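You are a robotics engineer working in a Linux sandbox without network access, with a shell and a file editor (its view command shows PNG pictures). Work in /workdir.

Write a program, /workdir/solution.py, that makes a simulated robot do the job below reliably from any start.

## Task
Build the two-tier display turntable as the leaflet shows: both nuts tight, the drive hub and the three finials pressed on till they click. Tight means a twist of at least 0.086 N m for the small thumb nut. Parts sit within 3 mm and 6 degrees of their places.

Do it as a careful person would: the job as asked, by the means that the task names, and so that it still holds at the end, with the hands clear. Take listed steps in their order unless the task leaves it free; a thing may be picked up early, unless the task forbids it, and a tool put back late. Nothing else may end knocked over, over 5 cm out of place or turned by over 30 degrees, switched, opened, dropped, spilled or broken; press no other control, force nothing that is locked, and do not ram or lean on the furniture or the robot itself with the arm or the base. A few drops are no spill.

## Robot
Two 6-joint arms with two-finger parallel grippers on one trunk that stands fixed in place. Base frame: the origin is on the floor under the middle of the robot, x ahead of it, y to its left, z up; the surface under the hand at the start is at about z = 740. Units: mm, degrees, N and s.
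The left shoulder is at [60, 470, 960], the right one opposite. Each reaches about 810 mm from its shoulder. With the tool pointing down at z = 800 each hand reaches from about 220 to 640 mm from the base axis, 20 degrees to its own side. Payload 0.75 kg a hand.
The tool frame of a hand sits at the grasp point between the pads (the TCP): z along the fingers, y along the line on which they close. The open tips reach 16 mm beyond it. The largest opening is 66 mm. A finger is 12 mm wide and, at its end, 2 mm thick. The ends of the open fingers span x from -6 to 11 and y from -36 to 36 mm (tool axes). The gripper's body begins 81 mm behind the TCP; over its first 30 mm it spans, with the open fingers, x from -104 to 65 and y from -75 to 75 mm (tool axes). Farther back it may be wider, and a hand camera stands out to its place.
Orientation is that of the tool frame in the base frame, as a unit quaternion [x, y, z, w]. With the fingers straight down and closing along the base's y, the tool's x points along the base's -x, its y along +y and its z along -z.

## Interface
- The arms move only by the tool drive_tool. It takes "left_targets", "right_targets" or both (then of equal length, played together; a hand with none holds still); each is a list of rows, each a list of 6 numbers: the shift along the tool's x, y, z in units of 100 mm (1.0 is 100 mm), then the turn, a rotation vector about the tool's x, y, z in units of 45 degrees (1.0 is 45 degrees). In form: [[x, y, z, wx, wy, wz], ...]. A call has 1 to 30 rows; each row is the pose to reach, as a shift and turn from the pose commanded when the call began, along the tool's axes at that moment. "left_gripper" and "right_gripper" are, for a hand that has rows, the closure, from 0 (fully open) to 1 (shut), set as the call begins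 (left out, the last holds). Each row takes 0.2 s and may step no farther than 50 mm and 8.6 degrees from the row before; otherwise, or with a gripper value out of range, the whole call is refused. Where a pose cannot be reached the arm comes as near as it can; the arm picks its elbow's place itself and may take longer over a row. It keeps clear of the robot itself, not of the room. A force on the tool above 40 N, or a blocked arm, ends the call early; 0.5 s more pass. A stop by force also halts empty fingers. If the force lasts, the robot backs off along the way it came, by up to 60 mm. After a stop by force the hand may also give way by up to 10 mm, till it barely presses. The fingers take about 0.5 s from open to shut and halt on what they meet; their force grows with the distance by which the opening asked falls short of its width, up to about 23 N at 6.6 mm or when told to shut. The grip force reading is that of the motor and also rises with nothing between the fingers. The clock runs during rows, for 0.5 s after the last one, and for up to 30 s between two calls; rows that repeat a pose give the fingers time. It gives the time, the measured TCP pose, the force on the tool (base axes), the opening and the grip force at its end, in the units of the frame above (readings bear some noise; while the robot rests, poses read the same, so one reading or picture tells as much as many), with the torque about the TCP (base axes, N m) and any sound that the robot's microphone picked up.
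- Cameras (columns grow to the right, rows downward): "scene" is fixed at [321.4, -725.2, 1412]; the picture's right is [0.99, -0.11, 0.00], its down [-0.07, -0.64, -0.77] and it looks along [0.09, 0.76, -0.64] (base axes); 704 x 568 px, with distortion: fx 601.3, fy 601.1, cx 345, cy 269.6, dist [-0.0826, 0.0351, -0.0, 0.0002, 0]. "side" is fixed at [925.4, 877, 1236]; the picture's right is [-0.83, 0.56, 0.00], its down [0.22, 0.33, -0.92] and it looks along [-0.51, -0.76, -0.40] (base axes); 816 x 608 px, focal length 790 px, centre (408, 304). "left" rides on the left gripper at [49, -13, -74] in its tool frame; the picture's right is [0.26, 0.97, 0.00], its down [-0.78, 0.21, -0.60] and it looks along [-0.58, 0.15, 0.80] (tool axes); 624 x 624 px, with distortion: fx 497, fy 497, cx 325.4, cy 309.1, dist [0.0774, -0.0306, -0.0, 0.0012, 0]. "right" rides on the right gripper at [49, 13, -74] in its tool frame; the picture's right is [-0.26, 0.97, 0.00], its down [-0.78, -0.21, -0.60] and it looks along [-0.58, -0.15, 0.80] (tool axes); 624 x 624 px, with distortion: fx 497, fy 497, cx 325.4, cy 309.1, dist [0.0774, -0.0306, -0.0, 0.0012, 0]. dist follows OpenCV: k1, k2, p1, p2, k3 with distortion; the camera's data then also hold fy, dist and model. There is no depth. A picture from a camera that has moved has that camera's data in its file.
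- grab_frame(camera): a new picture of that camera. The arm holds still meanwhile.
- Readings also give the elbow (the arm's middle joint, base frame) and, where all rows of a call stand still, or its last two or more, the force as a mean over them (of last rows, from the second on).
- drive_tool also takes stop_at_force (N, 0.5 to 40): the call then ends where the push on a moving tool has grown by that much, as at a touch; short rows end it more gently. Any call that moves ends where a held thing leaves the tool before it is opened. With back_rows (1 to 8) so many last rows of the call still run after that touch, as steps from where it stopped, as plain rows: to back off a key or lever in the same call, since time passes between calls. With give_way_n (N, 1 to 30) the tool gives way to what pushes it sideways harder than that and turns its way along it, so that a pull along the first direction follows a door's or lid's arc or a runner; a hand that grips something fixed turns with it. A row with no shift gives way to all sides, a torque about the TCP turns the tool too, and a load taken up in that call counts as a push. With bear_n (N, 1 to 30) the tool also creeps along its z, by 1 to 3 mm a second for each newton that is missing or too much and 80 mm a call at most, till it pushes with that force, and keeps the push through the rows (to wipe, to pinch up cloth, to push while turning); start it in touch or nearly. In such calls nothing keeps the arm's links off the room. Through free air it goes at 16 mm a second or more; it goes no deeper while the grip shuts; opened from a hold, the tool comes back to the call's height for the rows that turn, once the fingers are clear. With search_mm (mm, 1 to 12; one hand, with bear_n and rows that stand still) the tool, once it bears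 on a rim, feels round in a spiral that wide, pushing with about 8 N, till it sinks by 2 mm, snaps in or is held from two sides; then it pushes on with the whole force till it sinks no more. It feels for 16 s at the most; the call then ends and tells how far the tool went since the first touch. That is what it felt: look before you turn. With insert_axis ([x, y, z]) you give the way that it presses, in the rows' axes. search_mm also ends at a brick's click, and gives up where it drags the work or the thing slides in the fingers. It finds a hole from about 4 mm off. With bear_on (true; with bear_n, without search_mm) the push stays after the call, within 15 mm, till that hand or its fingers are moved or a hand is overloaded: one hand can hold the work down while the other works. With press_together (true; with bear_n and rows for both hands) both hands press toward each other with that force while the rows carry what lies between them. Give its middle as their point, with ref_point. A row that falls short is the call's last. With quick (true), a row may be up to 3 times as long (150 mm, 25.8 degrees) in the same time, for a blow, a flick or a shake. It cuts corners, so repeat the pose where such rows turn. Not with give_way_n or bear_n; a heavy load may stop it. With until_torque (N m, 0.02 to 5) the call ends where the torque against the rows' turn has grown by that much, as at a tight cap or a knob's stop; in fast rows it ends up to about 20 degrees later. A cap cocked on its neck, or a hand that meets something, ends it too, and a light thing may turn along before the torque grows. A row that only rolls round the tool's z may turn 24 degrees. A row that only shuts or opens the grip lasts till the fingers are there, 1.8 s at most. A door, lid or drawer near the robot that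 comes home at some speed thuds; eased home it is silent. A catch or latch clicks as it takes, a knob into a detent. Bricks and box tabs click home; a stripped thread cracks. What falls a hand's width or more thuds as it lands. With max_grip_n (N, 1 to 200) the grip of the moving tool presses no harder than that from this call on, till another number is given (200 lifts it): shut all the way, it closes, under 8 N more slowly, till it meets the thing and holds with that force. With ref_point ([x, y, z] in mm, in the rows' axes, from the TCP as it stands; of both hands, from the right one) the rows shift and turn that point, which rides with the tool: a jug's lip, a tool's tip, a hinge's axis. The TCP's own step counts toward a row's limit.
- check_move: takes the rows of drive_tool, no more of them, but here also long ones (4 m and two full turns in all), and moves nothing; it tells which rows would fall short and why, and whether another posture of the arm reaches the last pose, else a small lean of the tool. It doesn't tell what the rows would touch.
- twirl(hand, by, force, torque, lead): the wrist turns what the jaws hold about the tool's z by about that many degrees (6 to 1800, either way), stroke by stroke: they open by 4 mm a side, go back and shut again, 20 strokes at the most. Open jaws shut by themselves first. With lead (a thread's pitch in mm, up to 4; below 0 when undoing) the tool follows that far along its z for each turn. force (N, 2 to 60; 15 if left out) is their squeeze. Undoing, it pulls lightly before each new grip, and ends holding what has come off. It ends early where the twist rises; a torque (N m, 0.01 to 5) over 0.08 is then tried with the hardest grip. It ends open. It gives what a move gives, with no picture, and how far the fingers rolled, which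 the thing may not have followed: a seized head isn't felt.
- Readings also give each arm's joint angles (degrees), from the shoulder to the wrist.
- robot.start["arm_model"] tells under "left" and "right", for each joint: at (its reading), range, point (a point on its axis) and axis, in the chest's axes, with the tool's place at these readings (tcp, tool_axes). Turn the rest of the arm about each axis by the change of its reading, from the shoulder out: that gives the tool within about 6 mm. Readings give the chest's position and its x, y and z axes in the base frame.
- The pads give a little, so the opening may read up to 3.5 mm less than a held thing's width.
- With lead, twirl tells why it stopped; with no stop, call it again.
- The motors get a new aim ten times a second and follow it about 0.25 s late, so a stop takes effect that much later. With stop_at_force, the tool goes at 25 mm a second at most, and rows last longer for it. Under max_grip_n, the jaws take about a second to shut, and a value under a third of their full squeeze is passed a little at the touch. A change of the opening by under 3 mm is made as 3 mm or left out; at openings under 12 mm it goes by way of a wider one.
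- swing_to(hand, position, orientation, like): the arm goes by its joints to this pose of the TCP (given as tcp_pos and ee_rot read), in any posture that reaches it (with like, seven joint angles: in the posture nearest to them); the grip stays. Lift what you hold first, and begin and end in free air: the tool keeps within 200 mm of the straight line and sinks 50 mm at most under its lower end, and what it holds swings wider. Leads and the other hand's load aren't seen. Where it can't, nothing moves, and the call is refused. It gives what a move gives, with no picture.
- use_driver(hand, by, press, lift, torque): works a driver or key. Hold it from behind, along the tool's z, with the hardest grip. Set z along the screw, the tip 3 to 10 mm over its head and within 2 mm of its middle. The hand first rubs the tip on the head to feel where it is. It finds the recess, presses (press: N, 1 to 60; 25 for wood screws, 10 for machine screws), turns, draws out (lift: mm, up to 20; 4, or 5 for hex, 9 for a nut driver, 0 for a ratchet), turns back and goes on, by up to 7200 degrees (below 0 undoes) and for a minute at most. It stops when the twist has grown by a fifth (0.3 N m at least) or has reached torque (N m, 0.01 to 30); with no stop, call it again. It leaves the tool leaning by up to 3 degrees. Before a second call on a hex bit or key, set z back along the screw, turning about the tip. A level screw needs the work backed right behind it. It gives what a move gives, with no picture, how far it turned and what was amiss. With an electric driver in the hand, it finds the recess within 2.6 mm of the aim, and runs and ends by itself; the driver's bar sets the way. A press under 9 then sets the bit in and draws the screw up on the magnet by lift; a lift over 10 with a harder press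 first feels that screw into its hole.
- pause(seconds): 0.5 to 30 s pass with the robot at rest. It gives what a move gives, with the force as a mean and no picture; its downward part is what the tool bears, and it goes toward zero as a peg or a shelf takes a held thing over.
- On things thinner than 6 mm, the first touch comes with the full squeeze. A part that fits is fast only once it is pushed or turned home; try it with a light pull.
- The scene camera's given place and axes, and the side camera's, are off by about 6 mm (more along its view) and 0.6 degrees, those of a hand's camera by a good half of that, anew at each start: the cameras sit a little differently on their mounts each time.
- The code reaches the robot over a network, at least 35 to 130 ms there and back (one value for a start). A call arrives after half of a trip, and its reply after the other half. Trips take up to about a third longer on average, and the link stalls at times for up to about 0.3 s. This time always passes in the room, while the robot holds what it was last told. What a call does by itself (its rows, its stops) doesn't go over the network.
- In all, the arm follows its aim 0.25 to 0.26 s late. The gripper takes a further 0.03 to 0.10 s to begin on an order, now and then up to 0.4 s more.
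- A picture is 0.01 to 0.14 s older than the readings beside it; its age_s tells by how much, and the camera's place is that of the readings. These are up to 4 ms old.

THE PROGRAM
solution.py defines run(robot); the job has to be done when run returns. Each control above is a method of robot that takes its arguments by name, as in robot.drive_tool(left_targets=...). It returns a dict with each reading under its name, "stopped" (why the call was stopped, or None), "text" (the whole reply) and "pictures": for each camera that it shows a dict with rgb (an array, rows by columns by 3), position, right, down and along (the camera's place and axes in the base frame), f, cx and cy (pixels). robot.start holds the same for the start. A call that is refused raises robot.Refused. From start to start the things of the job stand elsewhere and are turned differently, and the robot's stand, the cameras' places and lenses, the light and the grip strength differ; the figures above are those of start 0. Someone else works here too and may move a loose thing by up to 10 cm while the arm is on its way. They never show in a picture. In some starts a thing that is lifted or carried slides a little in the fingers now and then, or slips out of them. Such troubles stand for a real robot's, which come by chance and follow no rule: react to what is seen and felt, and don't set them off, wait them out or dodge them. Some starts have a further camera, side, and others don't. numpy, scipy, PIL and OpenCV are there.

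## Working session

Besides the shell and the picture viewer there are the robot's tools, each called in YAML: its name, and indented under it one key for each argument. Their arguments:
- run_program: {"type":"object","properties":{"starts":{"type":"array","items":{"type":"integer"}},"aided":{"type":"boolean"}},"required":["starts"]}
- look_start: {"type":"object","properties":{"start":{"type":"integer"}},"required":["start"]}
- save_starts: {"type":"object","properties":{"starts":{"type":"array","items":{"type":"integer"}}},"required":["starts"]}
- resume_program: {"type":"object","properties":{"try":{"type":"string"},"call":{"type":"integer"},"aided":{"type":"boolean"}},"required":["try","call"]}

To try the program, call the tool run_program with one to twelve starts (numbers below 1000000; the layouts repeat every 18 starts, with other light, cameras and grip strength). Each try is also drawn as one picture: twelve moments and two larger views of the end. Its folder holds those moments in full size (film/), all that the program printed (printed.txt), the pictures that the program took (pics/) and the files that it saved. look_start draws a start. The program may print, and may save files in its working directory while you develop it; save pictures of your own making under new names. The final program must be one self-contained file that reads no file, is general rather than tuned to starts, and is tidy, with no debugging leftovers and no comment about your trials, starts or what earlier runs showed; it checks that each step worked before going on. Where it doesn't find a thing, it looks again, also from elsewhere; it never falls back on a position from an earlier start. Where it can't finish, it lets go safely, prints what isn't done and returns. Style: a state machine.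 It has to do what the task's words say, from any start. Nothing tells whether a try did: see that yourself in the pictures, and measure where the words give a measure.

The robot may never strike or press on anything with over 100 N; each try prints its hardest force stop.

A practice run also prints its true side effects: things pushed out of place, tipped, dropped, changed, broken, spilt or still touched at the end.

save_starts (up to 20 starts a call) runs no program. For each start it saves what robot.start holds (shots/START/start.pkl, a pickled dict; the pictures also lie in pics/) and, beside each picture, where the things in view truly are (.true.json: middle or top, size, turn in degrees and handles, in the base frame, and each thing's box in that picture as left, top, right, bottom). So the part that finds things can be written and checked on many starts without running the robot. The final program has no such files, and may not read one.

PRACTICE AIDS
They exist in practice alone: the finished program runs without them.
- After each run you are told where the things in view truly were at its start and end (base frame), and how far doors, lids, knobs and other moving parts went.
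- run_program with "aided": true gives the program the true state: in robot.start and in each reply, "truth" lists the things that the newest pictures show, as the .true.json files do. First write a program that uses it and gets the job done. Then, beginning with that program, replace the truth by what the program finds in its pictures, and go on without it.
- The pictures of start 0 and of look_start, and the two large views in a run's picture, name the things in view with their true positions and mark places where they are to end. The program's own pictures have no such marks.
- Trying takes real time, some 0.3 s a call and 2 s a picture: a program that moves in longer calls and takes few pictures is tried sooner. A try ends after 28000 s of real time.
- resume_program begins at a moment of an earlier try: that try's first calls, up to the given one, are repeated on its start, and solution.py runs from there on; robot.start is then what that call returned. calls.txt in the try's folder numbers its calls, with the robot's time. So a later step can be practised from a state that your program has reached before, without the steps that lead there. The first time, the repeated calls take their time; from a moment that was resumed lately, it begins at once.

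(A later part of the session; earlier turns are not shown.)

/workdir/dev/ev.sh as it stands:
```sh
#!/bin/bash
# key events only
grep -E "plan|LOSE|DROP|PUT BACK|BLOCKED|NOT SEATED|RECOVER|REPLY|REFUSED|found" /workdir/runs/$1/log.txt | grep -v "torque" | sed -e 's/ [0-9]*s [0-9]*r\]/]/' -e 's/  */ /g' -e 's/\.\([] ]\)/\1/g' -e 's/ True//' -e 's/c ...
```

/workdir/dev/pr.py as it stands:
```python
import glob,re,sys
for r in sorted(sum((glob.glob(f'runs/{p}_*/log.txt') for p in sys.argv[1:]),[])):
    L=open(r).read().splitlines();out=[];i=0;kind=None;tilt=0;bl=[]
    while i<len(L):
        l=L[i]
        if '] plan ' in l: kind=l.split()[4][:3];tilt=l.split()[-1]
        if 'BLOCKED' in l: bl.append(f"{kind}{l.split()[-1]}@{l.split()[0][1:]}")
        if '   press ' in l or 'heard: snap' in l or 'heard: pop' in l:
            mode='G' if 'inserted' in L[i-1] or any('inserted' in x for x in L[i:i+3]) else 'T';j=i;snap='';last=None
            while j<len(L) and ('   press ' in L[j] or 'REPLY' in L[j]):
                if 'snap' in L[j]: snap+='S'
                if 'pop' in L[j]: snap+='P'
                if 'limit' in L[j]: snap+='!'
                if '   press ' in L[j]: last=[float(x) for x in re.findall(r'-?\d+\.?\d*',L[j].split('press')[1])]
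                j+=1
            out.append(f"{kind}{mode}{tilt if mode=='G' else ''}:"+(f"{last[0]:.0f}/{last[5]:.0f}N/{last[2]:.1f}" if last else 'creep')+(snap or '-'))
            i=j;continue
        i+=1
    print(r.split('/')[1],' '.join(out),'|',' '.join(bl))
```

View /workdir/runs/038_start18/film.png

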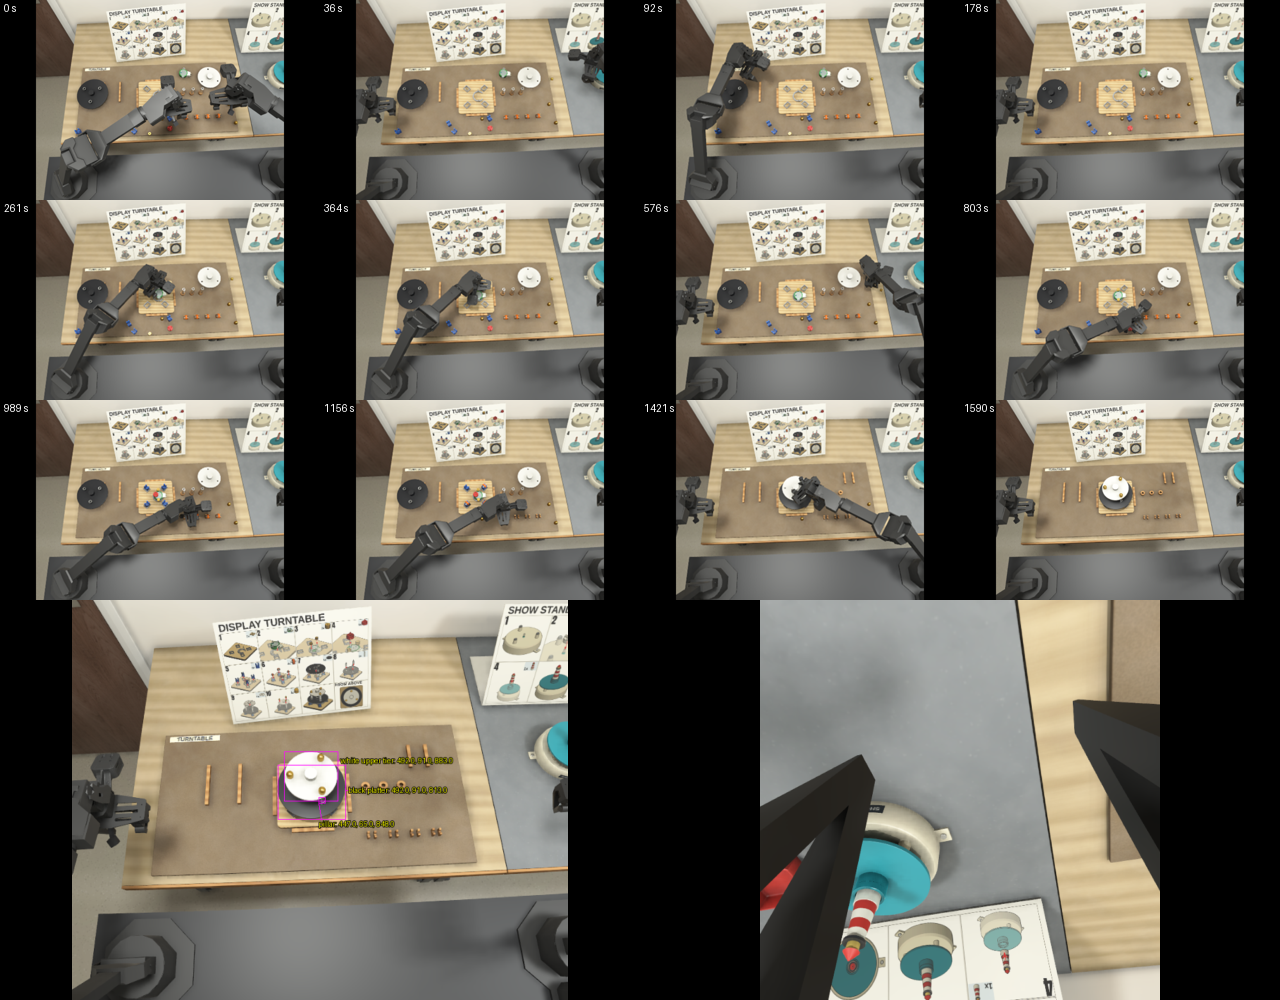

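```bash
cd /workdir && ls runs/038_start18 | head; wc runs/038_start18/printed.txt runs/038_start18/calls.txt; sed -n 300,310p runs/038_start18/calls.txt; cat dev/sum.sh; grep -o -i 'snap' runs/038_start18/calls.txt | wc -l; grep -o -i 'snap' runs/037_start20/calls.txt | wc -l
```

```text
calls.txt
film
film.png
pics
printed.txt
solution.py
    0     0     0 runs/038_start18/printed.txt
 1146  4584 25372 runs/038_start18/calls.txt
 1146  4584 25372 total
300 546.5 s grab_frame
301 549.6 s drive_tool
302 549.6 s grab_frame
303 553.7 s drive_tool
304 553.8 s grab_frame
305 557.9 s drive_tool
306 558.0 s grab_frame
307 572.2 s drive_tool
308 575.0 s drive_tool
309 575.1 s grab_frame
310 576.1 s swing_to
cd /workdir; for d in runs/$1_*; do s=$(basename $d); echo "== $s snaps $(grep -c 'heard: snap' $d/log.txt)"; tail -5 $d/printed.txt; bash dev/ev.sh $s 66 | grep -v "plan\|heard: snap\|found" | cut -c1-100 | tr '\n' ';'; echo; done; python dev/pr.py $1; date
0
0
```

```bash
cd /workdir && cat src/m_job.py
```

```text
from l_work import *  # dev

# ---------------------------------------------------------------------------
# The job, as a state machine
# ---------------------------------------------------------------------------

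PATIENCE = 24
SNUG, TIGHT, PITCH = 0.055, 0.092, 0.7
NUT_GRIP = np.array([0.8, 0.0, 13.5])
# For pressing a part: the height of a point on its axis, how far from that the finger tips stay, and their opening.
PRESSES = {HUB: (14.64, 0.0, 0), FINIAL: (10.0, 8.45, 6)}
GRIP_PRESS, TIP_PRESS = 20, 31
# Parts that can be knocked out of their slots until another kind of part covers them.
COVERS = {MOTOR: NUT, HUB: PLATTER, BRACKET: PLATTER, ROLLER: PLATTER, PILLAR: TIER, TIER: FINIAL, FINIAL: None}


def press_way(slot):
    """Which way to press. On a finial it leans toward the middle of the tier, so that the platter does not tip."""
    inward = unit((slot.parent.pose - slot.pose)[:3, 3] * [1, 1, 0])
    return 0.1 * (slot.kind is FINIAL) * inward - UP


class Job(Workplace):
    """Each state is a method that returns the next state, or None at the end."""

    def __init__(self, robot):
        super().__init__(robot)
        self.views, self.doubted, self.move, self.thing, self.hint = [], [], None, None, None
        self.planner = Planner(self.scene, self.arms)
        self.progress, self.fruitless, self.searched, self.unsure = 0, 0, False, False

    def survey(self):
        """Looks over the table, and finds where each camera sits from the fingers."""
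        for arm in self.arms:
            self.park(arm)
        for arm in self.arms:
            views = list(self.sweep_table(arm, shift(*polar(4 * self.fruitless, 25 * self.fruitless))))
            mounts = sorted((fit_fingers(arm, view) for view in views), key=lambda found: -found[1])
            change = np.median([to_twist(mount @ inv(arm.listed_mount)) for mount, _ in mounts[:5]], axis=0)
            arm.mount = arm.finger_mount = to_pose(change) @ arm.listed_mount
            self.views += [arm.register(view) for view in views]
        return self.calibrate

    def calibrate(self):
        """Finds the errors of the arms from views of the base and the upper tier."""
        found = [find_large(self.views, kind) for kind in (BASE, TIER)]
        if not all(found):
            return self.choose
        base, tier = landmarks = [Thing(kind, fit.pose) for kind, (_, fit) in zip((BASE, TIER), found)]
        for arm in self.arms[::-1]:
            self.views += self.circle_landmarks(arm, landmarks)
        for reach in (90, 12):
            sightings = sight_landmarks(self.views, landmarks, reach)
            for arm in self.arms:
                arm.balance = mat_balance([sighting for sighting in sightings if sighting[0].arm is arm])
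            adjust(self.arms, landmarks, sightings)
            for view in self.views:
                view.arm.register(view)
        base.slot = Slot(BASE, None, base.pose, 0)
        self.scene.things, self.scene.ground = [base, tier], Ground(base.pose)
        return self.take_stock

    def take_stock(self):
        self.scene.scan(self.views, self.views, True)
        self.views = []
        return self.choose

    def choose(self):
        """Takes up the first step of the leaflet that is not done."""
        checkpoint(self)  # dev
        progress = sum(bool(thing.slot) + thing.fast for thing in self.scene.things)
        self.fruitless = 0 if progress > self.progress else self.fruitless + 1
        self.move, self.progress = None, max(progress, self.progress)
        if not self.fruitless:
            self.scene.failures.clear()
        if self.fruitless > PATIENCE:
            return self.finish
        if not self.scene.things:
            self.fruitless += PATIENCE // 3
            return self.survey
        if any([arm.has_heard('pop') for arm in self.arms]):
            self.unsure = True
            for thing in self.scene.placed(FINIAL if self.scene.placed(PLATTER) else HUB):
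                thing.fast = False
        if self.unsure:
            return self.inspect
        if self.doubted:
            return self.check
        self.thing = next((thing for thing in self.scene.things if thing.vague), None)
        if self.thing:
            return self.examine
        if self.scene.missing() and not self.searched:
            return self.search
        for kind, *_ in STEPS:
            if kind in self.skip: continue  # dev
            self.thing = next((thing for thing in self.scene.placed(kind) if not thing.fast), None)
            if self.thing:
                return self.screw if kind is NUT else self.press
            slots, loose = self.scene.open_slots(kind), self.scene.loose(kind)
            if slots and not loose:
                self.fruitless += PATIENCE // 2
                return self.search
            if slots:
                self.move = self.planner.look_ahead(kind) or self.planner.advance(loose, slots)
                if self.move is None:
                    log('NO PLAN', kind.name)  # dev
                    self.fruitless += PATIENCE // 4
                    self.thing = loose[self.fruitless % len(loose)]
                    return self.examine
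                return self.preview if kind in (HUB, PLATTER, TIER) and self.move.slot.final else self.approach
        return self.finish
    skip = ()  # dev

    def lose(self, thing):
        """Takes a part as missing, to be looked for near where it last was."""
        log('LOSE', thing.kind.name, thing.centre.round())  # dev
        self.scene.forget(thing)
        self.doubted = [other for other in self.doubted if other in self.scene.things]
        self.hint, self.searched = thing.centre, False

    def search(self):
        """Looks for the missing parts."""
        for series in self.search_rounds(self.hint):
            views = []
            for view in series:
                views.append(view)
                self.scene.scan([view], views, False)
                if not self.scene.missing():
                    break
            if self.scene.missing() and views:
                self.scene.scan(views, views, True)
            if not self.scene.missing():
                break
        self.hint, self.searched = None, True
        return self.choose

    def examine(self):
        """Looks closely, from several sides, at a part that lies oddly, showed faintly, or could not be taken."""
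        thing, self.thing.vague = self.thing, False
        views = list(self.views_of(thing, False))
        if thing.kind in (PLATTER, TIER):
            seen = any([self.scene.relocate(view, thing) for view in views])
        else:
            seen = self.scene.study(views, thing)
        if not seen:
            self.scene.phantoms.append(thing.centre)
            self.lose(thing)
        return self.choose

    def preview(self):
        """Looks at a slot from where the hand will be, as the part in the hand will hide it."""
        move, parent = self.move, self.move.slot.parent
        goal = best_goal(move.arm, move, inv(move.grasp.pose), self.scene.heights(move.thing))
        if goal is not None:
            self.travel(move.arm, shift(z=move.slot.entry + 20) @ goal @ move.grasp.pose, FULL_OPENING)
            view = move.arm.look()
            self.scene.anchor(view, parent)
            if parent.kind is not PLATTER:
                self.scene.verify(view, parent)
        return self.approach

    def approach(self):
        """Hovers over the part and comes down to it, looking whether it still lies as planned."""
        move, arm, thing = self.move, self.move.arm, self.move.thing
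        opening = widest_opening(self.scene.heights(thing), move.tool, move.grasp.width)
        self.travel(arm, move.tool @ shift(z=-HOVER), opening)
        along = move.tool[:3, 2]
        above = min(apply(move.tool, TIP) @ along - (apply(thing.pose, thing.kind.shape.corners) @ along).min() + 5, 24)
        for stops in ((HOVER - 10, above), ()):
            expected = thing.pose
            seen = self.scene.relocate(arm.look(), thing)
            distance, angle = thing.kind.miss(thing.pose, expected)
            if not seen:
                self.scene.phantoms.append(thing.centre)
                self.scene.failures.append((arm, move.tool))
                self.lose(thing)
            if not seen or distance > 5 or angle > 8:
                arm.step(move.tool @ shift(z=-HOVER))
                return self.choose
            move.tool, move.origin.offset = thing.pose @ inv(expected) @ move.tool, thing.pose
            if stops or distance > 1.2:
                arm.approach(move.tool, TIP, along, stops or (above,), 1.2)
        return self.grip

    def grip(self):
        """Shuts the fingers on the part and draws it out of where it lies."""
        move, arm, thing = self.move, self.move.arm, self.move.thing
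        along = move.tool[:3, 2]
        if arm.creep(move.tool, TIP, along, 8) > 2.5:
            return self.drop_grasp
        log('grip at', np.round(arm.error(move.tool, TIP, along), 2))  # dev
        arm.jaws(0)
        log('gripped', arm.width, move.grasp.width)  # dev
        move.held = shift(y=-apply(inv(arm.pose) @ move.tool, TIP)[1]) @ inv(arm.pose) @ thing.pose
        if not move.holding:
            return self.drop_grasp
        arm.payload = thing.kind.mass
        if thing.kind in SEATS and arm.creep(shift(z=14) @ arm.pose, move.point, UP, 3.5, 7.5) > 4:
            return self.drop_grasp
        arm.shift_by(25 * UP)
        return self.carry

    def drop_grasp(self):
        """Gives up a grasp that does not work, leaving the part where it lies."""
        log('DROP GRASP')  # dev
        self.scene.failures.append((self.move.arm, self.move.tool))
        self.move.thing.vague = True
        return self.withdraw

    def withdraw(self):
        """Opens the fingers and draws them back."""
        arm, move = self.active, self.move
        arm.payload = 0.0
        if move:
            move.held = None
            arm.relax()
            arm.jaws(widest_opening(self.scene.heights(move.thing), arm.pose, move.grasp.width))
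        arm.shift_by(-arm.pose[:3, 2] * HOVER)
        return self.choose

    def carry(self):
        """Takes the held part to above its slot, or back where it came from if it won't go there."""
        move, arm, thing = self.move, self.move.arm, self.move.thing
        heights = self.scene.heights(thing)
        move.goal = best_goal(arm, move, move.held, heights) if move.tries < 4 else None
        if move.goal is None and move.slot is not move.origin:
            log('PUT BACK', move.tries)  # dev
            move.slot, move.tries = move.origin, 0
            self.scene.failures.append((arm, move.tool))
            return self.carry
        if move.goal is None:
            thing.pose = shift(*(move.slot.pose - arm.pose @ move.held)[:2, 3]) @ arm.pose @ move.held
            move.goal = shift(z=self.scene.floor - thing.bottom) @ thing.pose
            move.slot.offset = move.goal
        self.travel(arm, shift(z=move.slot.entry + 16) @ move.target, carried=move)
        return self.aim

    def aim(self):
        """Looks at the held part and its slot, and lines them up."""
        move, arm, thing = self.move, self.move.arm, self.move.thing
        for stops in ((11, 5), (2,)):
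            view, expected = arm.look(), move.held
            fit = fit_held(view, thing.kind, view.tool @ expected)
            if not move.holding:
                return self.recover
            if fit.score > 0.3:
                move.held = inv(view.tool) @ thing.kind.nearest(fit.pose, view.tool @ expected)
            log('held', round(fit.score, 2), to_twist(move.held @ inv(expected)))  # dev
            thing.pose = view.tool @ move.held
            adrift = self.scene.anchor(view, move.slot.parent, thing) is False
            if adrift and move.slot.final and not self.scene.failures:
                move.tries, self.unsure = 4, True
                return self.carry
            move.goal = thing.kind.nearest(move.slot.pose, move.goal)
            cramped = move.slot.final and arm.room(shift(z=move.slot.entry) @ move.target) < -1
            if cramped or thing.kind.miss(move.held, expected)[1] > 6:
                move.tries += 0.5
                return self.carry
            tolerance = 0.7 if stops == (2,) and move.slot.entry else 2.5
            arm.approach(self.dithered(), move.point, -UP, move.slot.entry + np.array(stops), tolerance)
        return self.insert

    def dithered(self):
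        """The target of the move; after the second try, a little to one side of it."""
        tries = self.move.tries
        return shift(*polar(0.9 * (tries >= 2), 100 * self.fruitless + 180 * tries)) @ self.move.target

    def insert(self):
        """Lowers the part into its slot, and lifts it again where it is held up."""
        move, arm, kind = self.move, self.move.arm, self.move.thing.kind
        rest, force = 4.5 * (kind is NUT and move.slot.final) - 0.8, 7.5 if move.slot.final else 2.5
        left = rest + arm.creep(shift(z=rest) @ self.dithered(), move.point, -UP, 3.5, force)
        log('inserted', np.round(arm.error(move.target, move.point, -UP), 2))  # dev
        entered = left < move.slot.entry - 3
        if entered and kind in PRESSES:
            move.thing.fast = arm.press(move.target, move.point, press_way(move.slot), GRIP_PRESS)
            return self.release
        if left < move.slot.leeway or not move.slot.entry or move.tries >= (2 if entered else 5):
            return self.release
        log('BLOCKED', round(left, 1))  # dev
        show(arm.look(), [(kind.shape, arm.pose @ move.held)], 'blocked')  # dev
        move.tries += 1
        arm.creep(shift(z=move.slot.entry + 2) @ move.target, move.point, UP, 4, 7.5)
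        arm.step(shift(z=move.slot.entry + 16) @ move.target)
        return self.aim if move.tries < 4 else self.carry

    def release(self):
        """Lets go of the part."""
        move, thing = self.move, self.move.thing
        thing.pose = move.arm.pose @ move.held
        if move.slot.final:
            thing.slot, thing.pose = move.slot, shift(*(move.slot.pose - thing.pose)[:2, 3]) @ thing.pose
            self.doubted.append(thing)
            self.unsure |= thing.kind in (ROLLER, PILLAR, FINIAL) and not self.scene.open_slots(thing.kind)
        self.withdraw()
        return self.check if move.slot.final else self.choose

    def check(self):
        """Looks closely whether a part is in its slot. One that stands proud of it counts as loose again."""
        thing, seen = self.doubted[-1], None
        large = thing.kind in (PLATTER, TIER)
        for view in self.views_of(thing, self.move and not large):
            self.scene.anchor(view, thing.slot.parent, thing)
            expected = thing.pose
            if self.scene.gauge(view, thing, thing.slot) or large and self.scene.relocate(view, thing):
                if self.scene.seat(thing, thing.slot):
                    self.doubted.pop()
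                    return self.choose
                seen, thing.pose = thing.pose, expected
        log('NOT SEATED', seen is not None)  # dev
        if seen is None or thing.kind in STANDS_PROUD or self.scene.bears(thing):
            self.unsure = True
            self.lose(thing)
        else:
            thing.pose, thing.slot, thing.fast = seen, None, False
            self.doubted = [other for other in self.doubted if other.slot]
        return self.choose

    def inspect(self):
        """Looks over the build from several sides: it may have been pushed, or parts knocked out of it."""
        scene, self.unsure = self.scene, False
        roots = scene.placed(BASE) + scene.placed(PLATTER)
        unseen = [thing for kind, cover in COVERS.items() if not scene.placed(cover) for thing in scene.placed(kind)]
        for view in self.look_around(np.mean([thing.centre for thing in unseen + roots], axis=0), 230, 3):
            if all([scene.anchor(view, root) for root in roots]):
                unseen = [thing for thing in unseen if not scene.verify(view, thing)]
                if not unseen:
                    break
        self.doubted += [thing for thing in unseen if thing not in self.doubted]
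        return self.choose

    def views_of(self, thing, from_here):
        if from_here:
            yield self.active.look()
        yield from self.look_around(thing.centre, 130 + 1.2 * thing.kind.shape.radius, 3)

    def screw(self):
        """Runs a nut down its stud, stroke by stroke, until it is seated and withstands the twist."""
        nut, snug, proofs = self.thing, False, 0
        arm, tool = stance(self.arms, nut.centre, NUT_GRIP, [-150], 24, self.scene.heights(nut))
        self.travel(arm, tool @ shift(z=-HOVER), 26)
        for stroke in range(18):
            height = max(nut.pose[2, 3] - nut.slot.pose[2, 3], 0)
            if stroke % 3 == 0 and not self.scene.anchor(arm.look(), nut.slot.parent, nut):
                self.unsure = True
                break
            nut.pose = shift(z=height) @ nut.slot.pose
            tool = shift(*(nut.centre - apply(tool, NUT_GRIP))) @ tool
            if not stroke:
                arm.approach(tool, NUT_GRIP, tool[:3, 2], (HOVER - 10, 14), 1.2)
            arm.settle(tool, NUT_GRIP, 1.0)
            arm.jaws(0)
            if arm.width < 10:
                self.lose(nut)
                break
            start = arm.q[5]
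            snug, proven = (arm.twist(28, TIGHT),) * 2 if snug else (arm.twist(300, SNUG), False)
            proofs = proofs + 1 if proven else 0
            nut.pose = shift(z=-PITCH * abs(arm.q[5] - start) / 360) @ nut.pose
            log('stroke', stroke, round(height, 2), snug, proofs, arm.width, round(abs(arm.q[5] - start)), arm.reply[arm.side + '_grip_force'])  # dev
            arm.jaws(24)
            if proofs == 2:
                return self.check_nut
            arm.roll(-150)
        return self.withdraw

    def check_nut(self):
        """Looks whether a nut that withstands the twist is down on the motor's ear."""
        nut, heights = self.thing, []
        self.withdraw()
        for view in self.views_of(nut, True):
            self.scene.anchor(view, nut.slot.parent, nut)
            if self.scene.gauge(view, nut, nut.slot):
                heights.append(nut.pose[2, 3] - nut.slot.pose[2, 3])
            if heights and min(heights) < 1.5:
                nut.pose, nut.fast = nut.slot.pose, True
                break
        return self.choose

    def press(self):
        """Presses a part home with the finger tips. One that is down and does not yield is home already."""
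        thing = self.thing
        height, reach, opening = PRESSES[thing.kind]
        tip, heights = TIP + reach * UP, self.scene.heights(thing)
        arm, tool = stance(self.arms, apply(thing.pose, height * UP), tip, [-90, 90], opening, heights)
        self.travel(arm, shift(z=30) @ tool, opening)
        view = arm.look()
        self.scene.anchor(view, thing.slot.parent, thing)
        if not self.scene.verify(view, thing):
            self.doubted.append(thing)
            return self.choose
        tool = shift(*(apply(thing.pose, height * UP) - apply(tool, tip))) @ tool
        arm.approach(tool, tip, -UP, (20, 9, 3), 0.7)
        arm.creep(shift(z=-1.5) @ tool, tip, -UP, 3)
        down = (thing.pose - thing.slot.pose)[2, 3] < 0.8 and self.fruitless > 0
        thing.fast = arm.press(tool, tip, press_way(thing.slot), TIP_PRESS) or down
        arm.relax()
        arm.shift_by(30 * UP)
        self.doubted.append(thing)
        return self.choose

    def recover(self):
        """Goes on after a move was cut short or a part was lost."""
        arm, move = self.active, self.move
        log('RECOVER')  # dev
        self.fruitless, self.unsure = self.fruitless + 1, True
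        if self.fruitless > 1.5 * PATIENCE:
            return self.report
        if arm is None:
            return self.choose
        arm.relax()
        if move is None or move.held is None:
            return self.drop_grasp if move else self.withdraw
        arm.jaws(0)
        move.thing.pose = arm.pose @ move.held
        if not move.holding:
            self.lose(move.thing)
            return self.withdraw
        if norm((move.thing.pose - move.origin.pose)[:3, 3]) < 8 or move.slot is move.origin and move.tries >= 2:
            return self.drop_grasp
        move.tries += 1
        arm.shift_by(15 * UP)
        return self.carry

    def finish(self):
        """Takes the hands clear of the work."""
        if self.active:
            self.park(self.active)
        return self.report

    def report(self):
        for kind, *_ in STEPS:
            left = kind.count - sum(thing.fast for thing in self.scene.all(kind))
            if left:
                print(f'Not done: {left} of {kind.count} {kind.name} parts are not in place and fast.')


def run(robot):
    job = Job(robot)
    state = job.survey
    while state:
        try:
            state = state()
        except (Stopped, robot.Refused, ValueError, cv2.error) as trouble:
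            print(f'{state.__name__} was cut short: {trouble}')
            state = job.recover
```

```bash
cd /workdir && cat src/f_arm.py
```

```text
from e_chain import *  # dev

# ---------------------------------------------------------------------------
# Driving one arm. Each joint trails its aim by a sag and by a slack from friction.
# ---------------------------------------------------------------------------

FULL_OPENING, SNAPS = 66.0, ('snap', 'click')
JOINT_STIFFNESS = np.array([180.0, 250.0, 420.0, 60.0, 230.0, 25.0])
DEAD_BAND = np.array([0.02, 0.03, 0.04, 0.04, 0.04, 0.1])
LEARNING = np.array([0.6, 0.4, 0.35, 0.35, 0.35, 0.3])


class Stopped(Exception):
    """The robot ended a move early."""


class Arm(Chain):
    """An arm with its calibration. Poses are true ones, joint angles are as the robot reads them."""

    def __init__(self, robot, side):
        super().__init__(side)
        self.robot, self.side = robot, side
        along, right = unit([-0.577, -0.1525 * self.sign, 0.8025]), unit([-0.1525 * self.sign, 0.577, 0])
        self.listed_mount = shift(48.7, 13 * self.sign, -73.3)
        self.listed_mount[:3, :3] = np.c_[right, np.cross(along, right), along]
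        self.finger_mount = self.mount = self.listed_mount
        self.offsets, self.drift, self.footing = np.zeros(6), np.zeros(3), np.eye(4)
        self.bias, self.way = np.zeros((2, 6)), np.zeros(6)
        self.payload, self.heard, self.balance = 0.0, set(), np.ones(3)
        self.note(robot.start)
        self.aim = self.q

    @property
    def pose(self):
        return self.tool(self.q)

    def excess(self, q):
        """How far the true joint angles lie from the read ones: fixed offsets, and a drift of the tool."""
        q = np.clip(q, JOINT_LOW - 3, JOINT_HIGH + 3)
        return self.offsets + 100 * (self.inverse(shift(*self.drift / 100) @ self.forward(q)) - q)

    def tool(self, q):
        return self.footing @ self.forward(q + self.excess(q))

    def joints(self, poses):
        q = true = self.inverse(inv(self.footing) @ poses)
        for _ in range(8 if true.ndim == 1 else 3):
            q = true - self.excess(q)
        return q

    def room(self, poses):
        """How many degrees the joints stay inside their limits at these poses."""
        q = self.joints(poses)
        return np.minimum(q - JOINT_LOW, JOINT_HIGH - q).min(-1)

    def note(self, reply):
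        """Takes the readings from a reply, merging the rounded joint angles with the rounded pose."""
        q = np.delete(np.array(reply[self.side + '_joint angles'], float), 2)
        model = self.forward(q)
        rotation = Rotation.from_quat(reply[self.side + '_ee_rot']) * Rotation.from_matrix(model[:3, :3].T)
        miss = np.r_[reply[self.side + '_tcp_pos'] - model[:3, 3], rotation.as_rotvec(degrees=True), np.zeros(6)]
        weights = 1 / np.repeat([0.15, 0.08, 0.05, 0.05], 3)
        rows = np.r_[self.jacobian(q), np.eye(6)] * weights[:, None]
        self.q = q + np.linalg.lstsq(rows, miss * weights, rcond=None)[0]
        self.width = float(reply[self.side + '_grip_width'])
        self.reply = reply
        for line in reply['text'].lower().splitlines():
            if line.startswith('heard'):
                self.heard.update(line.replace(',', ' ').split())

    def has_heard(self, *sounds):
        """Whether one of these sounds came since this was last asked."""
        found = self.heard.intersection(sounds)
        self.heard -= found
        return bool(found)

    def view(self, picture):
        view = View(picture)
        view.q = self.inverse(view.given @ inv(self.listed_mount))
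        view.arm, view.width = self, self.width
        return self.register(view)

    def register(self, view):
        """Places one of this arm's views by the present calibration."""
        view.tool = self.tool(view.q)
        view.pose = view.tool @ self.mount
        view.blockers = [(finger_shape(round(view.width)), view.tool)]
        view.balance, view.maps = np.float32(self.balance), {}
        return view

    def look(self):
        picture = self.robot.grab_frame(camera=self.side)['pictures'][self.side]
        view = self.view(picture)
        keep(view, picture)  # dev
        return view

    def lag(self, q, way):
        """By how much the joints stand beyond their aims after moving that way (0: midway in their slack)."""
        weight = self.load(q)[1]
        sag = np.array([0, 0.21 * weight, 0.25, 0, 0.15, 0]) + self.deflection(q, -9.81 * self.payload * UP)
        slack = np.array([0.16, 0.5 + 0.087 * abs(weight), 0.3, 0.15, 0.3, 0.17])
        return sag + self.bias.mean(0) - way * (slack + (self.bias[0] - self.bias[1]) / 2)

    def deflection(self, q, force):
        """How far the joints give under a force on the finger tips."""
        jacobian = self.jacobian(q).T
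        motion = jacobian[:, :3] + np.radians(np.cross(jacobian[:, 3:], self.forward(q)[:3, :3] @ TIP))
        return np.degrees(np.degrees(motion @ force) / 1000 / JOINT_STIFFNESS)

    def take(self, reply, aim):
        self.note(reply)
        self.aim = aim
        trace(self)  # dev
        if reply['stopped']:
            self.aim = self.q
            raise Stopped(reply['stopped'])

    def send(self, aims, opening=None, **options):
        """Drives through joint aims, one a row. The tool strays from them by a millimetre or two."""
        rows = []
        for aim in np.minimum(aims, JOINT_STOPS):
            last = rows[-1] if rows else self.aim
            step = to_twist(inv(self.forward(last)) @ self.forward(aim))
            count = int(max(norm(step[:3]) / 47, norm(step[3:]) / 8.2, abs(aim[5] - last[5]) / 8.2)) + 1
            rows += list(np.linspace(last, aim, count + 1)[1:])
        if opening is not None:
            options[self.side + '_gripper'] = float(np.clip(1 - opening / FULL_OPENING, 0, 1))
        for first in range(0, len(rows), 30):
            origin, part = inv(self.forward(self.aim)), rows[first:first + 30]
            targets = [(to_twist(origin @ self.forward(aim)) / np.repeat([100, 45], 3)).tolist() for aim in part]
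            self.take(self.robot.drive_tool(**{self.side + '_targets': targets}, **options), part[-1])

    def set_aim(self, aim):
        """Gives the joints a nearby aim, which they then have exactly."""
        aim = np.minimum(aim, JOINT_STOPS)
        pose = self.forward(aim)
        try:
            self.take(self.robot.swing_to(hand=self.side, position=pose[:3, 3].tolist(),
                                          orientation=Rotation.from_matrix(pose[:3, :3]).as_quat().tolist(),
                                          like=np.insert(aim, 2, 0).tolist()), aim)
        except self.robot.Refused:
            self.send([aim])

    def reach(self, pose):
        """Joint angles for a pose. Where the arm is too short, the tool leans so that its tip still gets there."""
        tip = apply(pose, TIP)
        lean = shift(*tip) @ to_pose(np.r_[0, 0, 0, 0.25 * unit(np.cross(self.shoulder - tip, pose[:3, 2]))])
        for _ in range(40):
            q = self.joints(pose)
            if q[2] > JOINT_LOW[2] - 1:
                break
            pose = lean @ shift(*-tip) @ pose
        return np.clip(q, JOINT_LOW - 1, JOINT_HIGH + 1)

    def step(self, pose, free=True, push=0.0):
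        """A short and exact move, with a downward push. In free air it also shows how the joints lag."""
        q = self.reach(pose)
        way = np.sign(q - self.q) * (np.abs(q - self.q) > DEAD_BAND)
        if way[1] * self.way[1] < 0 and not push:
            self.set_aim(self.q - self.lag(self.q, 0.7 * way))
        self.set_aim(q - self.lag(q, np.where(way != 0, way, 0.5 * self.way)) + self.deflection(q, -push * UP))
        self.way = np.where(way != 0, way, self.way)
        if free:
            miss = np.clip(self.q - q, -0.6, 0.6) * (way != 0)
            self.bias += LEARNING * miss * np.where([way < 0, way > 0], 1, 0.3)

    def follow(self, path, opening=None):
        """Drives through joint angles, one a row, taking up the slack."""
        aims, last = [], self.q
        for q in path:
            way = np.sign(q - last) * (np.abs(q - last) > DEAD_BAND / np.sqrt(len(path)))
            aims.append(q - self.lag(q, way))
            self.way, last = np.where(way != 0, way, self.way), q
        self.send(aims + aims[-1:] * 2, opening)

    def sweep(self, corners, opening=None, speed=1.0):
        """Goes through joint angles at an even pace, starting and ending gently."""
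        corners = np.array([self.q, *corners])
        dense = np.concatenate([np.linspace(a, b, 8, False) for a, b in zip(corners, corners[1:])] + [corners[-1:]])
        poses = [self.forward(q) for q in dense]
        steps = [to_twist(inv(a) @ b) for a, b in zip(poses, poses[1:])]
        gone = np.cumsum([0] + [max(norm(s[:3]) / 42, norm(s[3:]) / 7.5, 1e-6) for s in steps])
        k = np.arange(int(gone[-1] / speed) + 3)
        pace = np.cumsum(np.minimum(1, np.minimum(0.5 * (k + 1), 0.12 * 2.5**k[::-1].clip(0, 9))))
        marks = pace / pace[-1] * gone[-1]
        self.follow(np.array([np.interp(marks, gone, column) for column in dense.T]).T, opening)

    def shift_by(self, offset):
        """Moves the tool in a straight line, with care over the first stretch."""
        start = self.pose
        for share in (0.3, 1.0):
            self.step(shift(*(share * offset)) @ start, share == 1)

    def error(self, target, point, along):
        """How far a point of the tool has yet to go along a line, and by how much it is beside it."""
        offset = apply(target, point) - apply(self.pose, point)
        return float(offset @ along), norm(offset - along * (offset @ along))

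    def approach(self, target, point, along, stops, tolerance):
        """Steps along the line to a target, halting so far from it, and then onto that line if it is beside it."""
        for ahead in stops:
            self.step(shift(*(-ahead * along)) @ target)
            log('   step', round(ahead, 1), np.round(self.error(target, point, along), 2))  # dev
        for _ in range(4):
            ahead, beside = self.error(target, point, along)
            if beside < tolerance:
                break
            self.step(shift(*(-max(ahead, stops[-1]) * along)) @ target)
            log('   again', np.round(self.error(target, point, along), 2))  # dev

    def settle(self, target, point, tolerance):
        """Steps until a point of the tool is at its target."""
        for _ in range(5):
            if norm(apply(target, point) - apply(self.pose, point)) < tolerance:
                break
            self.step(target)

    def creep(self, target, point, along, stride, force=0.0):
        """Goes along a line in short steps, pushing up to that hard where it is held up; tells what is left."""
        push = 0.0
        for _ in range(16):
            ahead = self.error(target, point, along)[0]
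            if ahead < 0.7 or push > force:
                break
            length = min(stride, ahead)
            self.step(shift(*((length - ahead) * along)) @ target, False, -push * along[2])
            moved = ahead - self.error(target, point, along)[0]
            log('   creep', push, np.round(self.error(target, point, along), 2))  # dev
            push = push + 2.5 if moved < 0.3 * length else max(push - 2.5, 0)
        return self.error(target, point, along)[0]

    def press(self, target, point, way, most):
        """Pushes a point of the tool at a target, harder and harder, up to a force; tells whether something snaps."""
        steering = np.zeros(3)
        for push in np.arange(6, 1.4 * most, 3.5):
            offset, felt = apply(target, point) - apply(self.pose, point), self.reply[self.side + '_contact_force']
            strained = push > 10 and (felt[2] > most or norm(felt) > 34 or norm(offset) > 7)
            if strained or self.heard.intersection(SNAPS):
                break
            steering[:2] += 0.2 * offset[:2]
            q = self.reach(shift(z=-offset[2] - 0.5) @ target)
            give = self.deflection(q, push * way + steering)
            self.way = np.clip(2 * give, -1, 1)
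            self.set_aim(q - self.lag(q, self.way) + give)
            log('   press', push, np.round(self.error(target, point, -UP), 1), np.round(self.reply[self.side + '_contact_force']), (apply(self.pose, point) - apply(target, point))[:2].round(1), way[:2])  # dev
        return self.has_heard(*SNAPS)

    def roll(self, angle):
        """Turns the last joint alone to an angle, counted clockwise about the tool's z."""
        self.set_aim(np.r_[(self.q - self.lag(self.q, 0))[:5], angle * self.sign])

    def twist(self, angle, torque):
        """Turns the last joint by an angle; tells whether the torque against it reached that much on the way."""
        rows = [[0, 0, 0, 0, 0, a / 45] for a in np.linspace(0, angle, min(30, abs(angle) // 4) + 1)[1:]]
        self.relax()
        try:
            self.take(self.robot.drive_tool(**{self.side + '_targets': rows}, until_torque=torque),
                      self.aim + [0, 0, 0, 0, 0, angle * self.sign])
        except Stopped as stop:
            if 'torque' not in str(stop):
                raise
            self.relax()
            return True
        return False

    def jaws(self, opening):
        self.send([self.aim] * 4, opening)

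    def relax(self):
        """Takes the push off without moving."""
        self.set_aim(self.q - self.lag(self.q, 0))
```

```bash
cd /workdir && cat src/d_parts.py
```

```text
from c_view import *  # dev

# ---------------------------------------------------------------------------
# The kit: the shape of each part, how it can lie, and how it can be held
# ---------------------------------------------------------------------------

TABLE_TOP, MAT, PLATE = 740.0, 9.0, 11.5
MOTOR_AT, STUD_SPAN, STUD_TOP = -14.05, 28.85, 30.15
SOCKET_RADIUS, PILLAR_RADIUS = 68.1, 52.15
TOOL_DOWN = np.diag([-1.0, 1.0, -1.0, 1.0])
TIP = np.array([2.6, 0.0, 16.0])


def polar(r, angle):
    return r * np.cos(np.radians(angle)), r * np.sin(np.radians(angle))


def base_shape():
    s, outline = Shape(2.5), []
    for k in range(4):
        corner = rz(90 * k) @ shift(82.7, 82.7)
        s.circle(12.3, 0, corner, 0, 90)
        s.line(*apply(rz(90 * k), [(95, -82.7, 0), (95, 82.7, 0)]))
        outline += [apply(corner, (*polar(12.3, a), 0))[:2] for a in (0, 30, 60, 90)]
    s.prism(outline, -PLATE, 0, edges=False)
    wall = [(0, 0), (0, 6.73), (4, 7.93), (4, 0), (1.2, 7.93)]
    for k in range(4):
        for i, (a, b) in enumerate([(12.4, 9.4), (9.4, 12.4)] * 2):
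            at = rz(45 + 90 * k) @ shift(SOCKET_RADIUS) @ rz(90 * i)
            s.solid(apply(at, [(a + x, side * (b + x), z) for x, z in wall for side in (-1, 1)]), 'grey')
            for x, z in wall[:4]:
                s.line(*apply(at, [(a + x, -b - x, z), (a + x, b + x, z)]))
            s.line(*apply(at, [(a + 4, b + 4, 0), (a + 4, b + 4, 7.93)]))
    at, angles = shift(0, MOTOR_AT), np.linspace(-52.7, 232.7, 13)
    for a, b in zip(angles, angles[1:]):
        s.prism([polar(25.85, a), polar(30.9, a), polar(30.9, b), polar(25.85, b)], 0, 7.7, 'grey', at, False)
    for z in (0, 7.7):
        for r in (25.3, 30.9):
            s.circle(r, z, at, angles[0], angles[-1])
        for a in angles[[0, -1]]:
            s.line(*apply(at, [(*polar(25.3, a), z), (*polar(30.9, a), z)]))
    for side in (-1, 1):
        s.lathe([(3.4, 0), (3.4, 18.64)], None, at @ shift(side * STUD_SPAN), [1])
        s.lathe([(2.03, 18.64), (2.03, 28.4), (1.0, STUD_TOP)], None, at @ shift(side * STUD_SPAN), [2])
    return s


def motor_shape():
    s = Shape(2)
    s.lathe([(24.67, 0), (24.67, 18.74)], 'green')
    s.lathe([(19.7, 18.74), (19.7, 18.94)], rims=[1])
    ear = [(21, -8.7), (32.45, -5), (33.6, -2.5), (33.6, 2.5), (32.45, 5), (21, 8.7)]
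    for at in (rz(0), rz(180)):
        s.circle(2.24, 19, at @ shift(STUD_SPAN))
        s.prism(ear, 18.2, 19, None, at, False)
        for a, b in zip(ear, ear[1:]):
            s.line(*apply(at, [(*a, 19), (*b, 19)]))
    s.lathe([(4.56, 18.74), (4.56, 23.3)], None, shift(0, -MOTOR_AT))
    s.lathe([(3.03, 23.3), (3.03, 34.1), (2.3, 34.9)], None, shift(0, -MOTOR_AT), [1])
    s.box(-13.57, 13.57, -29.7, -21.5, 0.3, 18.4)
    s.box(-11.8, 11.8, -40.15, -29.7, 3.4, 17.7)
    for side in (-1, 1):
        s.box(side * 3.2, side * 8, -47.1, -40.15, 10.1, 10.9)
    return s


def nut_shape():
    s = Shape(1.0)
    s.lathe([(7.33, 0), (7.55, 0.4), (7.55, 11.4), (7.33, 11.8)], 'brass', rims=[0, 3])
    for z in (0, 11.8):
        s.circle(2.5, z)
    return s


def hub_shape():
    s = Shape(1.2)
    s.lathe([(14.04, 0), (14.04, 9.35)], 'red')
    s.lathe([(5, 9.35), (5, 13.6), (4, 14.64)], 'red', rims=[0, 2])
    s.circle(3.2, 0)
    for k in range(3):
        rib = [(-3, 9.35), (3, 9.35), (3, 11.3), (0.86, 14.63), (-0.86, 14.63), (-3, 11.3)]
        s.prism(rib, 3, 13.8, 'red', rz(120 * k + 90) @ rx(90))
    return s


def fork_shape(block, slot, top, colour):
    """Two slotted walls that take a roller's axle, which lies along x."""
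    s = Shape(1.5)
    if block:
        s.box(-12, 12, -9, 9, 0, block, colour)
    for x in (-12, 6):
        s.box(x, x + 6, -9, 9, block, slot, colour)
        for side in (-1, 1):
            prong = np.array([(2.8, slot), (9, slot), (9, top), (4.8, top), (2.8, top - 2)]) * [side, 1]
            s.prism(prong, x, x + 6, colour, rz(90) @ rx(90))
    return s


def roller_shape(s, at=np.eye(4)):
    s.lathe([(10.9, -5), (12, -3.9), (12, 3.9), (10.9, 5)], 'orange', at, [0, 3])
    s.lathe([(8.85, -5.1), (8.85, 5.1)], None, at)
    s.lathe([(2.5, -11.6), (2.5, 11.6)], None, at)
    return s


def platter_shape():
    s = Shape(2.5)
    s.lathe([(90, 0), (90, 5)], 'grey')
    s.lathe([(14.9, 5), (14.9, 24.1)], 'grey')
    s.lathe([(19.7, -7), (19.7, 0)], 'grey', rims=[0])
    for k in range(3):
        at = rz(120 * k) @ shift(PILLAR_RADIUS)
        s.lathe([(9, 5), (9, 19.3)], 'grey', at, [1])
        s.circle(4.9, 19.3, at)
    return s


def pillar_shape(s, body, top):
    s.lathe([(3.5, 0), (4.5, 1), (4.5, 13.3)], body, rims=[0])
    s.lathe([(8, 63.6), (8, 63.8)], top, rims=[1])
    s.lathe([(3.97, 63.8), (3.97, 75.1), (2.55, 77.75)], top, rims=[0, 2])
    s.circle(8, 13.3)
    s.spacing *= 4 if body else 1
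    s.lathe([(8, 13.3), (8, 63.6)], body, rims=[])
    return s


def holder_shape():
    s = Shape(1.5)
    s.lathe([(12.4, 0), (12.4, 13)])
    return s


def cradle_shape():
    return fork_shape(0, 10.85, 18.4, None)


def tier_shape():
    s = Shape(2.5)
    s.lathe([(66, 0), (66, 4.9)], 'grey')
    s.lathe([(16, 4.9), (16, 19.7)], 'grey')
    for k in range(3):
        s.circle(4.35, 4.9, rz(120 * k) @ shift(PILLAR_RADIUS))
    return s


def finial_shape():
    s = Shape(1.0)
    s.lathe([(8.96, 0), (8.96, 10)], 'brass', rims=[0])
    s.ball(8.96, 10, 'brass')
    s.circle(4, 0)
    return s


def finger_solids(width):
    blade = [(8.38, 0.0, 15.76), (-1.37, -0.14, 15.41), (8.19, 1.56, 16.32), (-1.37, 1.5, 15.61),
             (14.46, 15.62, -15.27), (-21.68, 5.58, -40.1), (-22, 22, -40), (21, 5, -40), (19, 26, -40)]
    root = [(x, y, z) for x, z in ((20, -36), (27.5, -43), (29, -52), (20, -66), (-22, -66), (-24, -40))
            for y in (4, 28)]
    return [(np.array(solid) + [0, width / 2, 0]) * [1, side, 1] for side in (-1, 1) for solid in (blade, root)]


@lru_cache(maxsize=None)
def finger_shape(width):
    s = Shape()
    for k, solid in enumerate(finger_solids(width)):
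        s.solid(solid, 'black')
        for a, b in ((0, 1), (1, 5), (2, 4)) if k % 2 == 0 else ():
            s.line(solid[a], solid[b])
    return s.close()


@lru_cache(maxsize=None)
def hand_points(width):
    """Points on the finger tips, on the rest of the fingers, and on the gripper's body and cameras."""
    rings = []
    for s in (0, 0.05, 0.11, 0.18, 0.26, 0.36, 0.48, 0.62, 0.8, 1.0, 1.25):
        blade = finger_solids(width)[2]
        ring = blade[[0, 2, 3, 1]] * (1 - s) + blade[[7, 8, 6, 5]] * s
        ring[1, 1] += 4 * min(s, max(1 - s, 0))
        ring = np.concatenate([np.linspace(ring[i - 1], ring[i], 2 + int(4 * s), False) for i in range(4)])
        rings.append(np.r_[ring, ring * [1, -1, 1]])
    rail = [(x, y, z) for x, z in ((-18, -98), (-18, -77), (-6, -77), (6, -77), (18, -77), (18, -98))
            for y in np.linspace(-75, 75, 13)]
    outline = [(-110, -118), (-102, -97), (-89, -103), (-76, -109), (-62, -115), (-50, -117), (-38, -87), (-28, -87),
               (31, -85), (44, -82), (56, -73), (65, -84)]
    cameras = [(x, y, z) for x, z in outline for y in np.linspace(-24, 24, 5)]
    wrist = [(*polar(36, angle), z) for angle in range(0, 360, 30) for z in range(-215, -120, 18)]
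    body = rail + cameras + wrist
    return np.concatenate(rings[:5]), np.concatenate(rings[5:]), np.array(body, float)


class Grasp:
    """The tool's pose in a part's frame, and the part's width between the fingers."""

    def __init__(self, centre, closing, pitch, depth, width, cost, tip):
        self.pose = shift(*centre) @ rz(closing) @ ry(pitch) @ TOOL_DOWN @ shift(*(depth * UP - tip))
        self.width, self.cost = width, cost

    def clears(self, shape):
        tips, fingers, body = (apply(self.pose, points) for points in hand_points(round(self.width + 2)))
        return shape.clearance(np.r_[tips, fingers]).min() > 0.3 and shape.clearance(body).min() > 6


def grasps(centre, closings, depths, width, steepest=180, tip=TIP):
    pitches = [p for p in (*range(-50, 51, 5), *range(60, 301, 15)) if abs(wrap(p)) <= steepest]
    return [Grasp(centre, closing, pitch, depth, width, cost, tip)
            for closing in closings for pitch in pitches for cost, depth in enumerate(depths)]


class Kind:
    """One kind of part.

    period is the turn about z that leaves it the same (0: any), and flip is another such turn.
    faint is the least score of a fit that still counts as seeing it.
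    """

    def __init__(self, name, shape, colour, period, rests=(), holds=(), flip=None, count=1, mass=0.02):
        self.name, self.shape, self.colour, self.period = name, shape.close(), colour, period
        self.count, self.mass, self.skin = count, mass, np.r_[shape.corners, shape.edges[::3, :3]]
        self.faint = 0.25 if colour in ('grey', 'steel') else 0.32
        self.grasps = [grasp for grasp in holds if grasp.clears(shape)]
        self.rests = [shift(z=-apply(r, shape.corners)[:, 2].min()) @ r for r in (np.eye(4), *rests)]
        self.flips = [np.eye(4)] + ([] if flip is None else [flip])
        self.symmetries = np.array([f @ rz(a) for f in self.flips for a in np.arange(0, 360, period or 15)])

    def nearest(self, pose, other):
        """Of the poses that look the same as pose, the one that is turned least from other."""
        options = []
        for flip in self.flips:
            m = (inv(pose @ flip) @ other)[:2, :2]
            angle = heading((m[0, 0] + m[1, 1], m[1, 0] - m[0, 1]))
            options.append(pose @ flip @ rz(angle - wrap(angle, self.period) if self.period else angle))
        return max(options, key=lambda option: (option[:3, :3] * other[:3, :3]).sum())

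    def miss(self, pose, goal):
        """How far a pose is from a goal, in mm and in degrees."""
        pose, centre = self.nearest(pose, goal), self.shape.centre
        return norm(apply(pose, centre) - apply(goal, centre)), norm(to_twist(inv(goal) @ pose)[3:])


BASE = Kind('base', base_shape(), None, 360)
CRADLE = Kind('cradle', cradle_shape(), None, 180)
HOLDER = Kind('holder', holder_shape(), None, 0)
MOTOR = Kind('motor', motor_shape(), 'green', 360, [rx(-162), ry(80), ry(-80), rx(-90)],
             grasps((0, 0, 14), (52, -52, 128, -128), (4, 2), 49.3), mass=0.09)
NUT = Kind('nut', nut_shape(), 'brass', 0, [ry(90)], grasps((0, 0, 5.9), [0], (2.5, 1), 15.1, tip=TIP * [0.3, 1, 1]),
           flip=shift(z=11.8) @ rx(180), count=2)
HUB = Kind('hub', hub_shape(), 'red', 120, [rx(180), ry(90)],
           grasps((0, 0, 5), range(0, 120, 15), (2.5, 1), 28.1))
BRACKET = Kind('bracket', fork_shape(15.8, 27.4, 35, 'blue'), 'blue', 180, [rx(90), ry(90), rx(180)],
               grasps((0, 0, 18), [90], (5, 2), 24) + grasps((0, 0, 14), [0], (3, 0), 18), count=4)
ROLLER = Kind('roller', roller_shape(Shape()), 'orange', 0, [ry(90), ry(38.5)], grasps((0, 0, 0), [0], (5, 3), 24),
              flip=rx(180), count=4)
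PLATTER = Kind('platter', platter_shape(), 'grey', 120, [],
               grasps((0, 0, 13), range(0, 120, 15), (5, 2), 30, 50), mass=0.2)
PILLAR = Kind('pillar', pillar_shape(Shape(), 'steel', 'steel'), 'steel', 0, [ry(90)],
              grasps((0, 0, 50), [0], (5, 2), 16), count=3)
TIER = Kind('tier', tier_shape(), 'grey', 120, [], grasps((0, 0, 11), range(0, 120, 15), (3.5, 1), 32, 50), mass=0.09)
FINIAL = Kind('finial', finial_shape(), 'brass', 0, [ry(90)], grasps((0, 0, 6), [0], (3, 1), 17.9), count=3)
ROLLER.rests, PILLAR.rests = ROLLER.rests[1:], PILLAR.rests[1:]
IN_CRADLE, PILLAR_UPENDED = shift(z=13.35) @ ry(90), shift(z=77.1) @ rx(180)
CRADLED = Kind('cradled', roller_shape(cradle_shape(), IN_CRADLE), 'orange', 180)
STANDING = Kind('standing', pillar_shape(holder_shape(), None, 'grey'), 'grey', 0)

# Parts that are laid out in a fixture: the fixture, the part's pose in it, and the two of them together.
SEATS = {ROLLER: (CRADLE, IN_CRADLE, CRADLED), PILLAR: (HOLDER, np.eye(4), STANDING)}
SEATED = {together: kind for kind, (_, _, together) in SEATS.items()}

# The leaflet's steps: a kind of part, the kind that it goes on, its places there, and how high above them it enters.
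STEPS = [(MOTOR, BASE, [shift(0, MOTOR_AT, 0.5)], 11.5),
         (NUT, BASE, [shift(side * STUD_SPAN, MOTOR_AT, 19.5) for side in (-1, 1)], 10.7),
         (HUB, MOTOR, [shift(0, -MOTOR_AT, 25.4)], 9.5),
         (BRACKET, BASE, [rz(45 + 90 * k) @ shift(SOCKET_RADIUS) for k in range(4)], 8.0),
         (ROLLER, BRACKET, [shift(z=29.9) @ ry(90)], 14.0),
         (PLATTER, HUB, [shift(z=16.0) @ rz(-30)], 5.6),
         (PILLAR, PLATTER, [rz(120 * k) @ shift(PILLAR_RADIUS, 0, 6) for k in range(3)], 13.5),
         (TIER, PLATTER, [shift(z=69.8)], 14.0),
         (FINIAL, TIER, [rz(120 * k) @ shift(PILLAR_RADIUS, 0, 4.9) for k in range(3)], 9.4)]

# How high above its place a part may rest until it is screwed or pressed home.
STANDS_PROUD = {NUT: 7.5, HUB: 4.0, FINIAL: 4.0}
```

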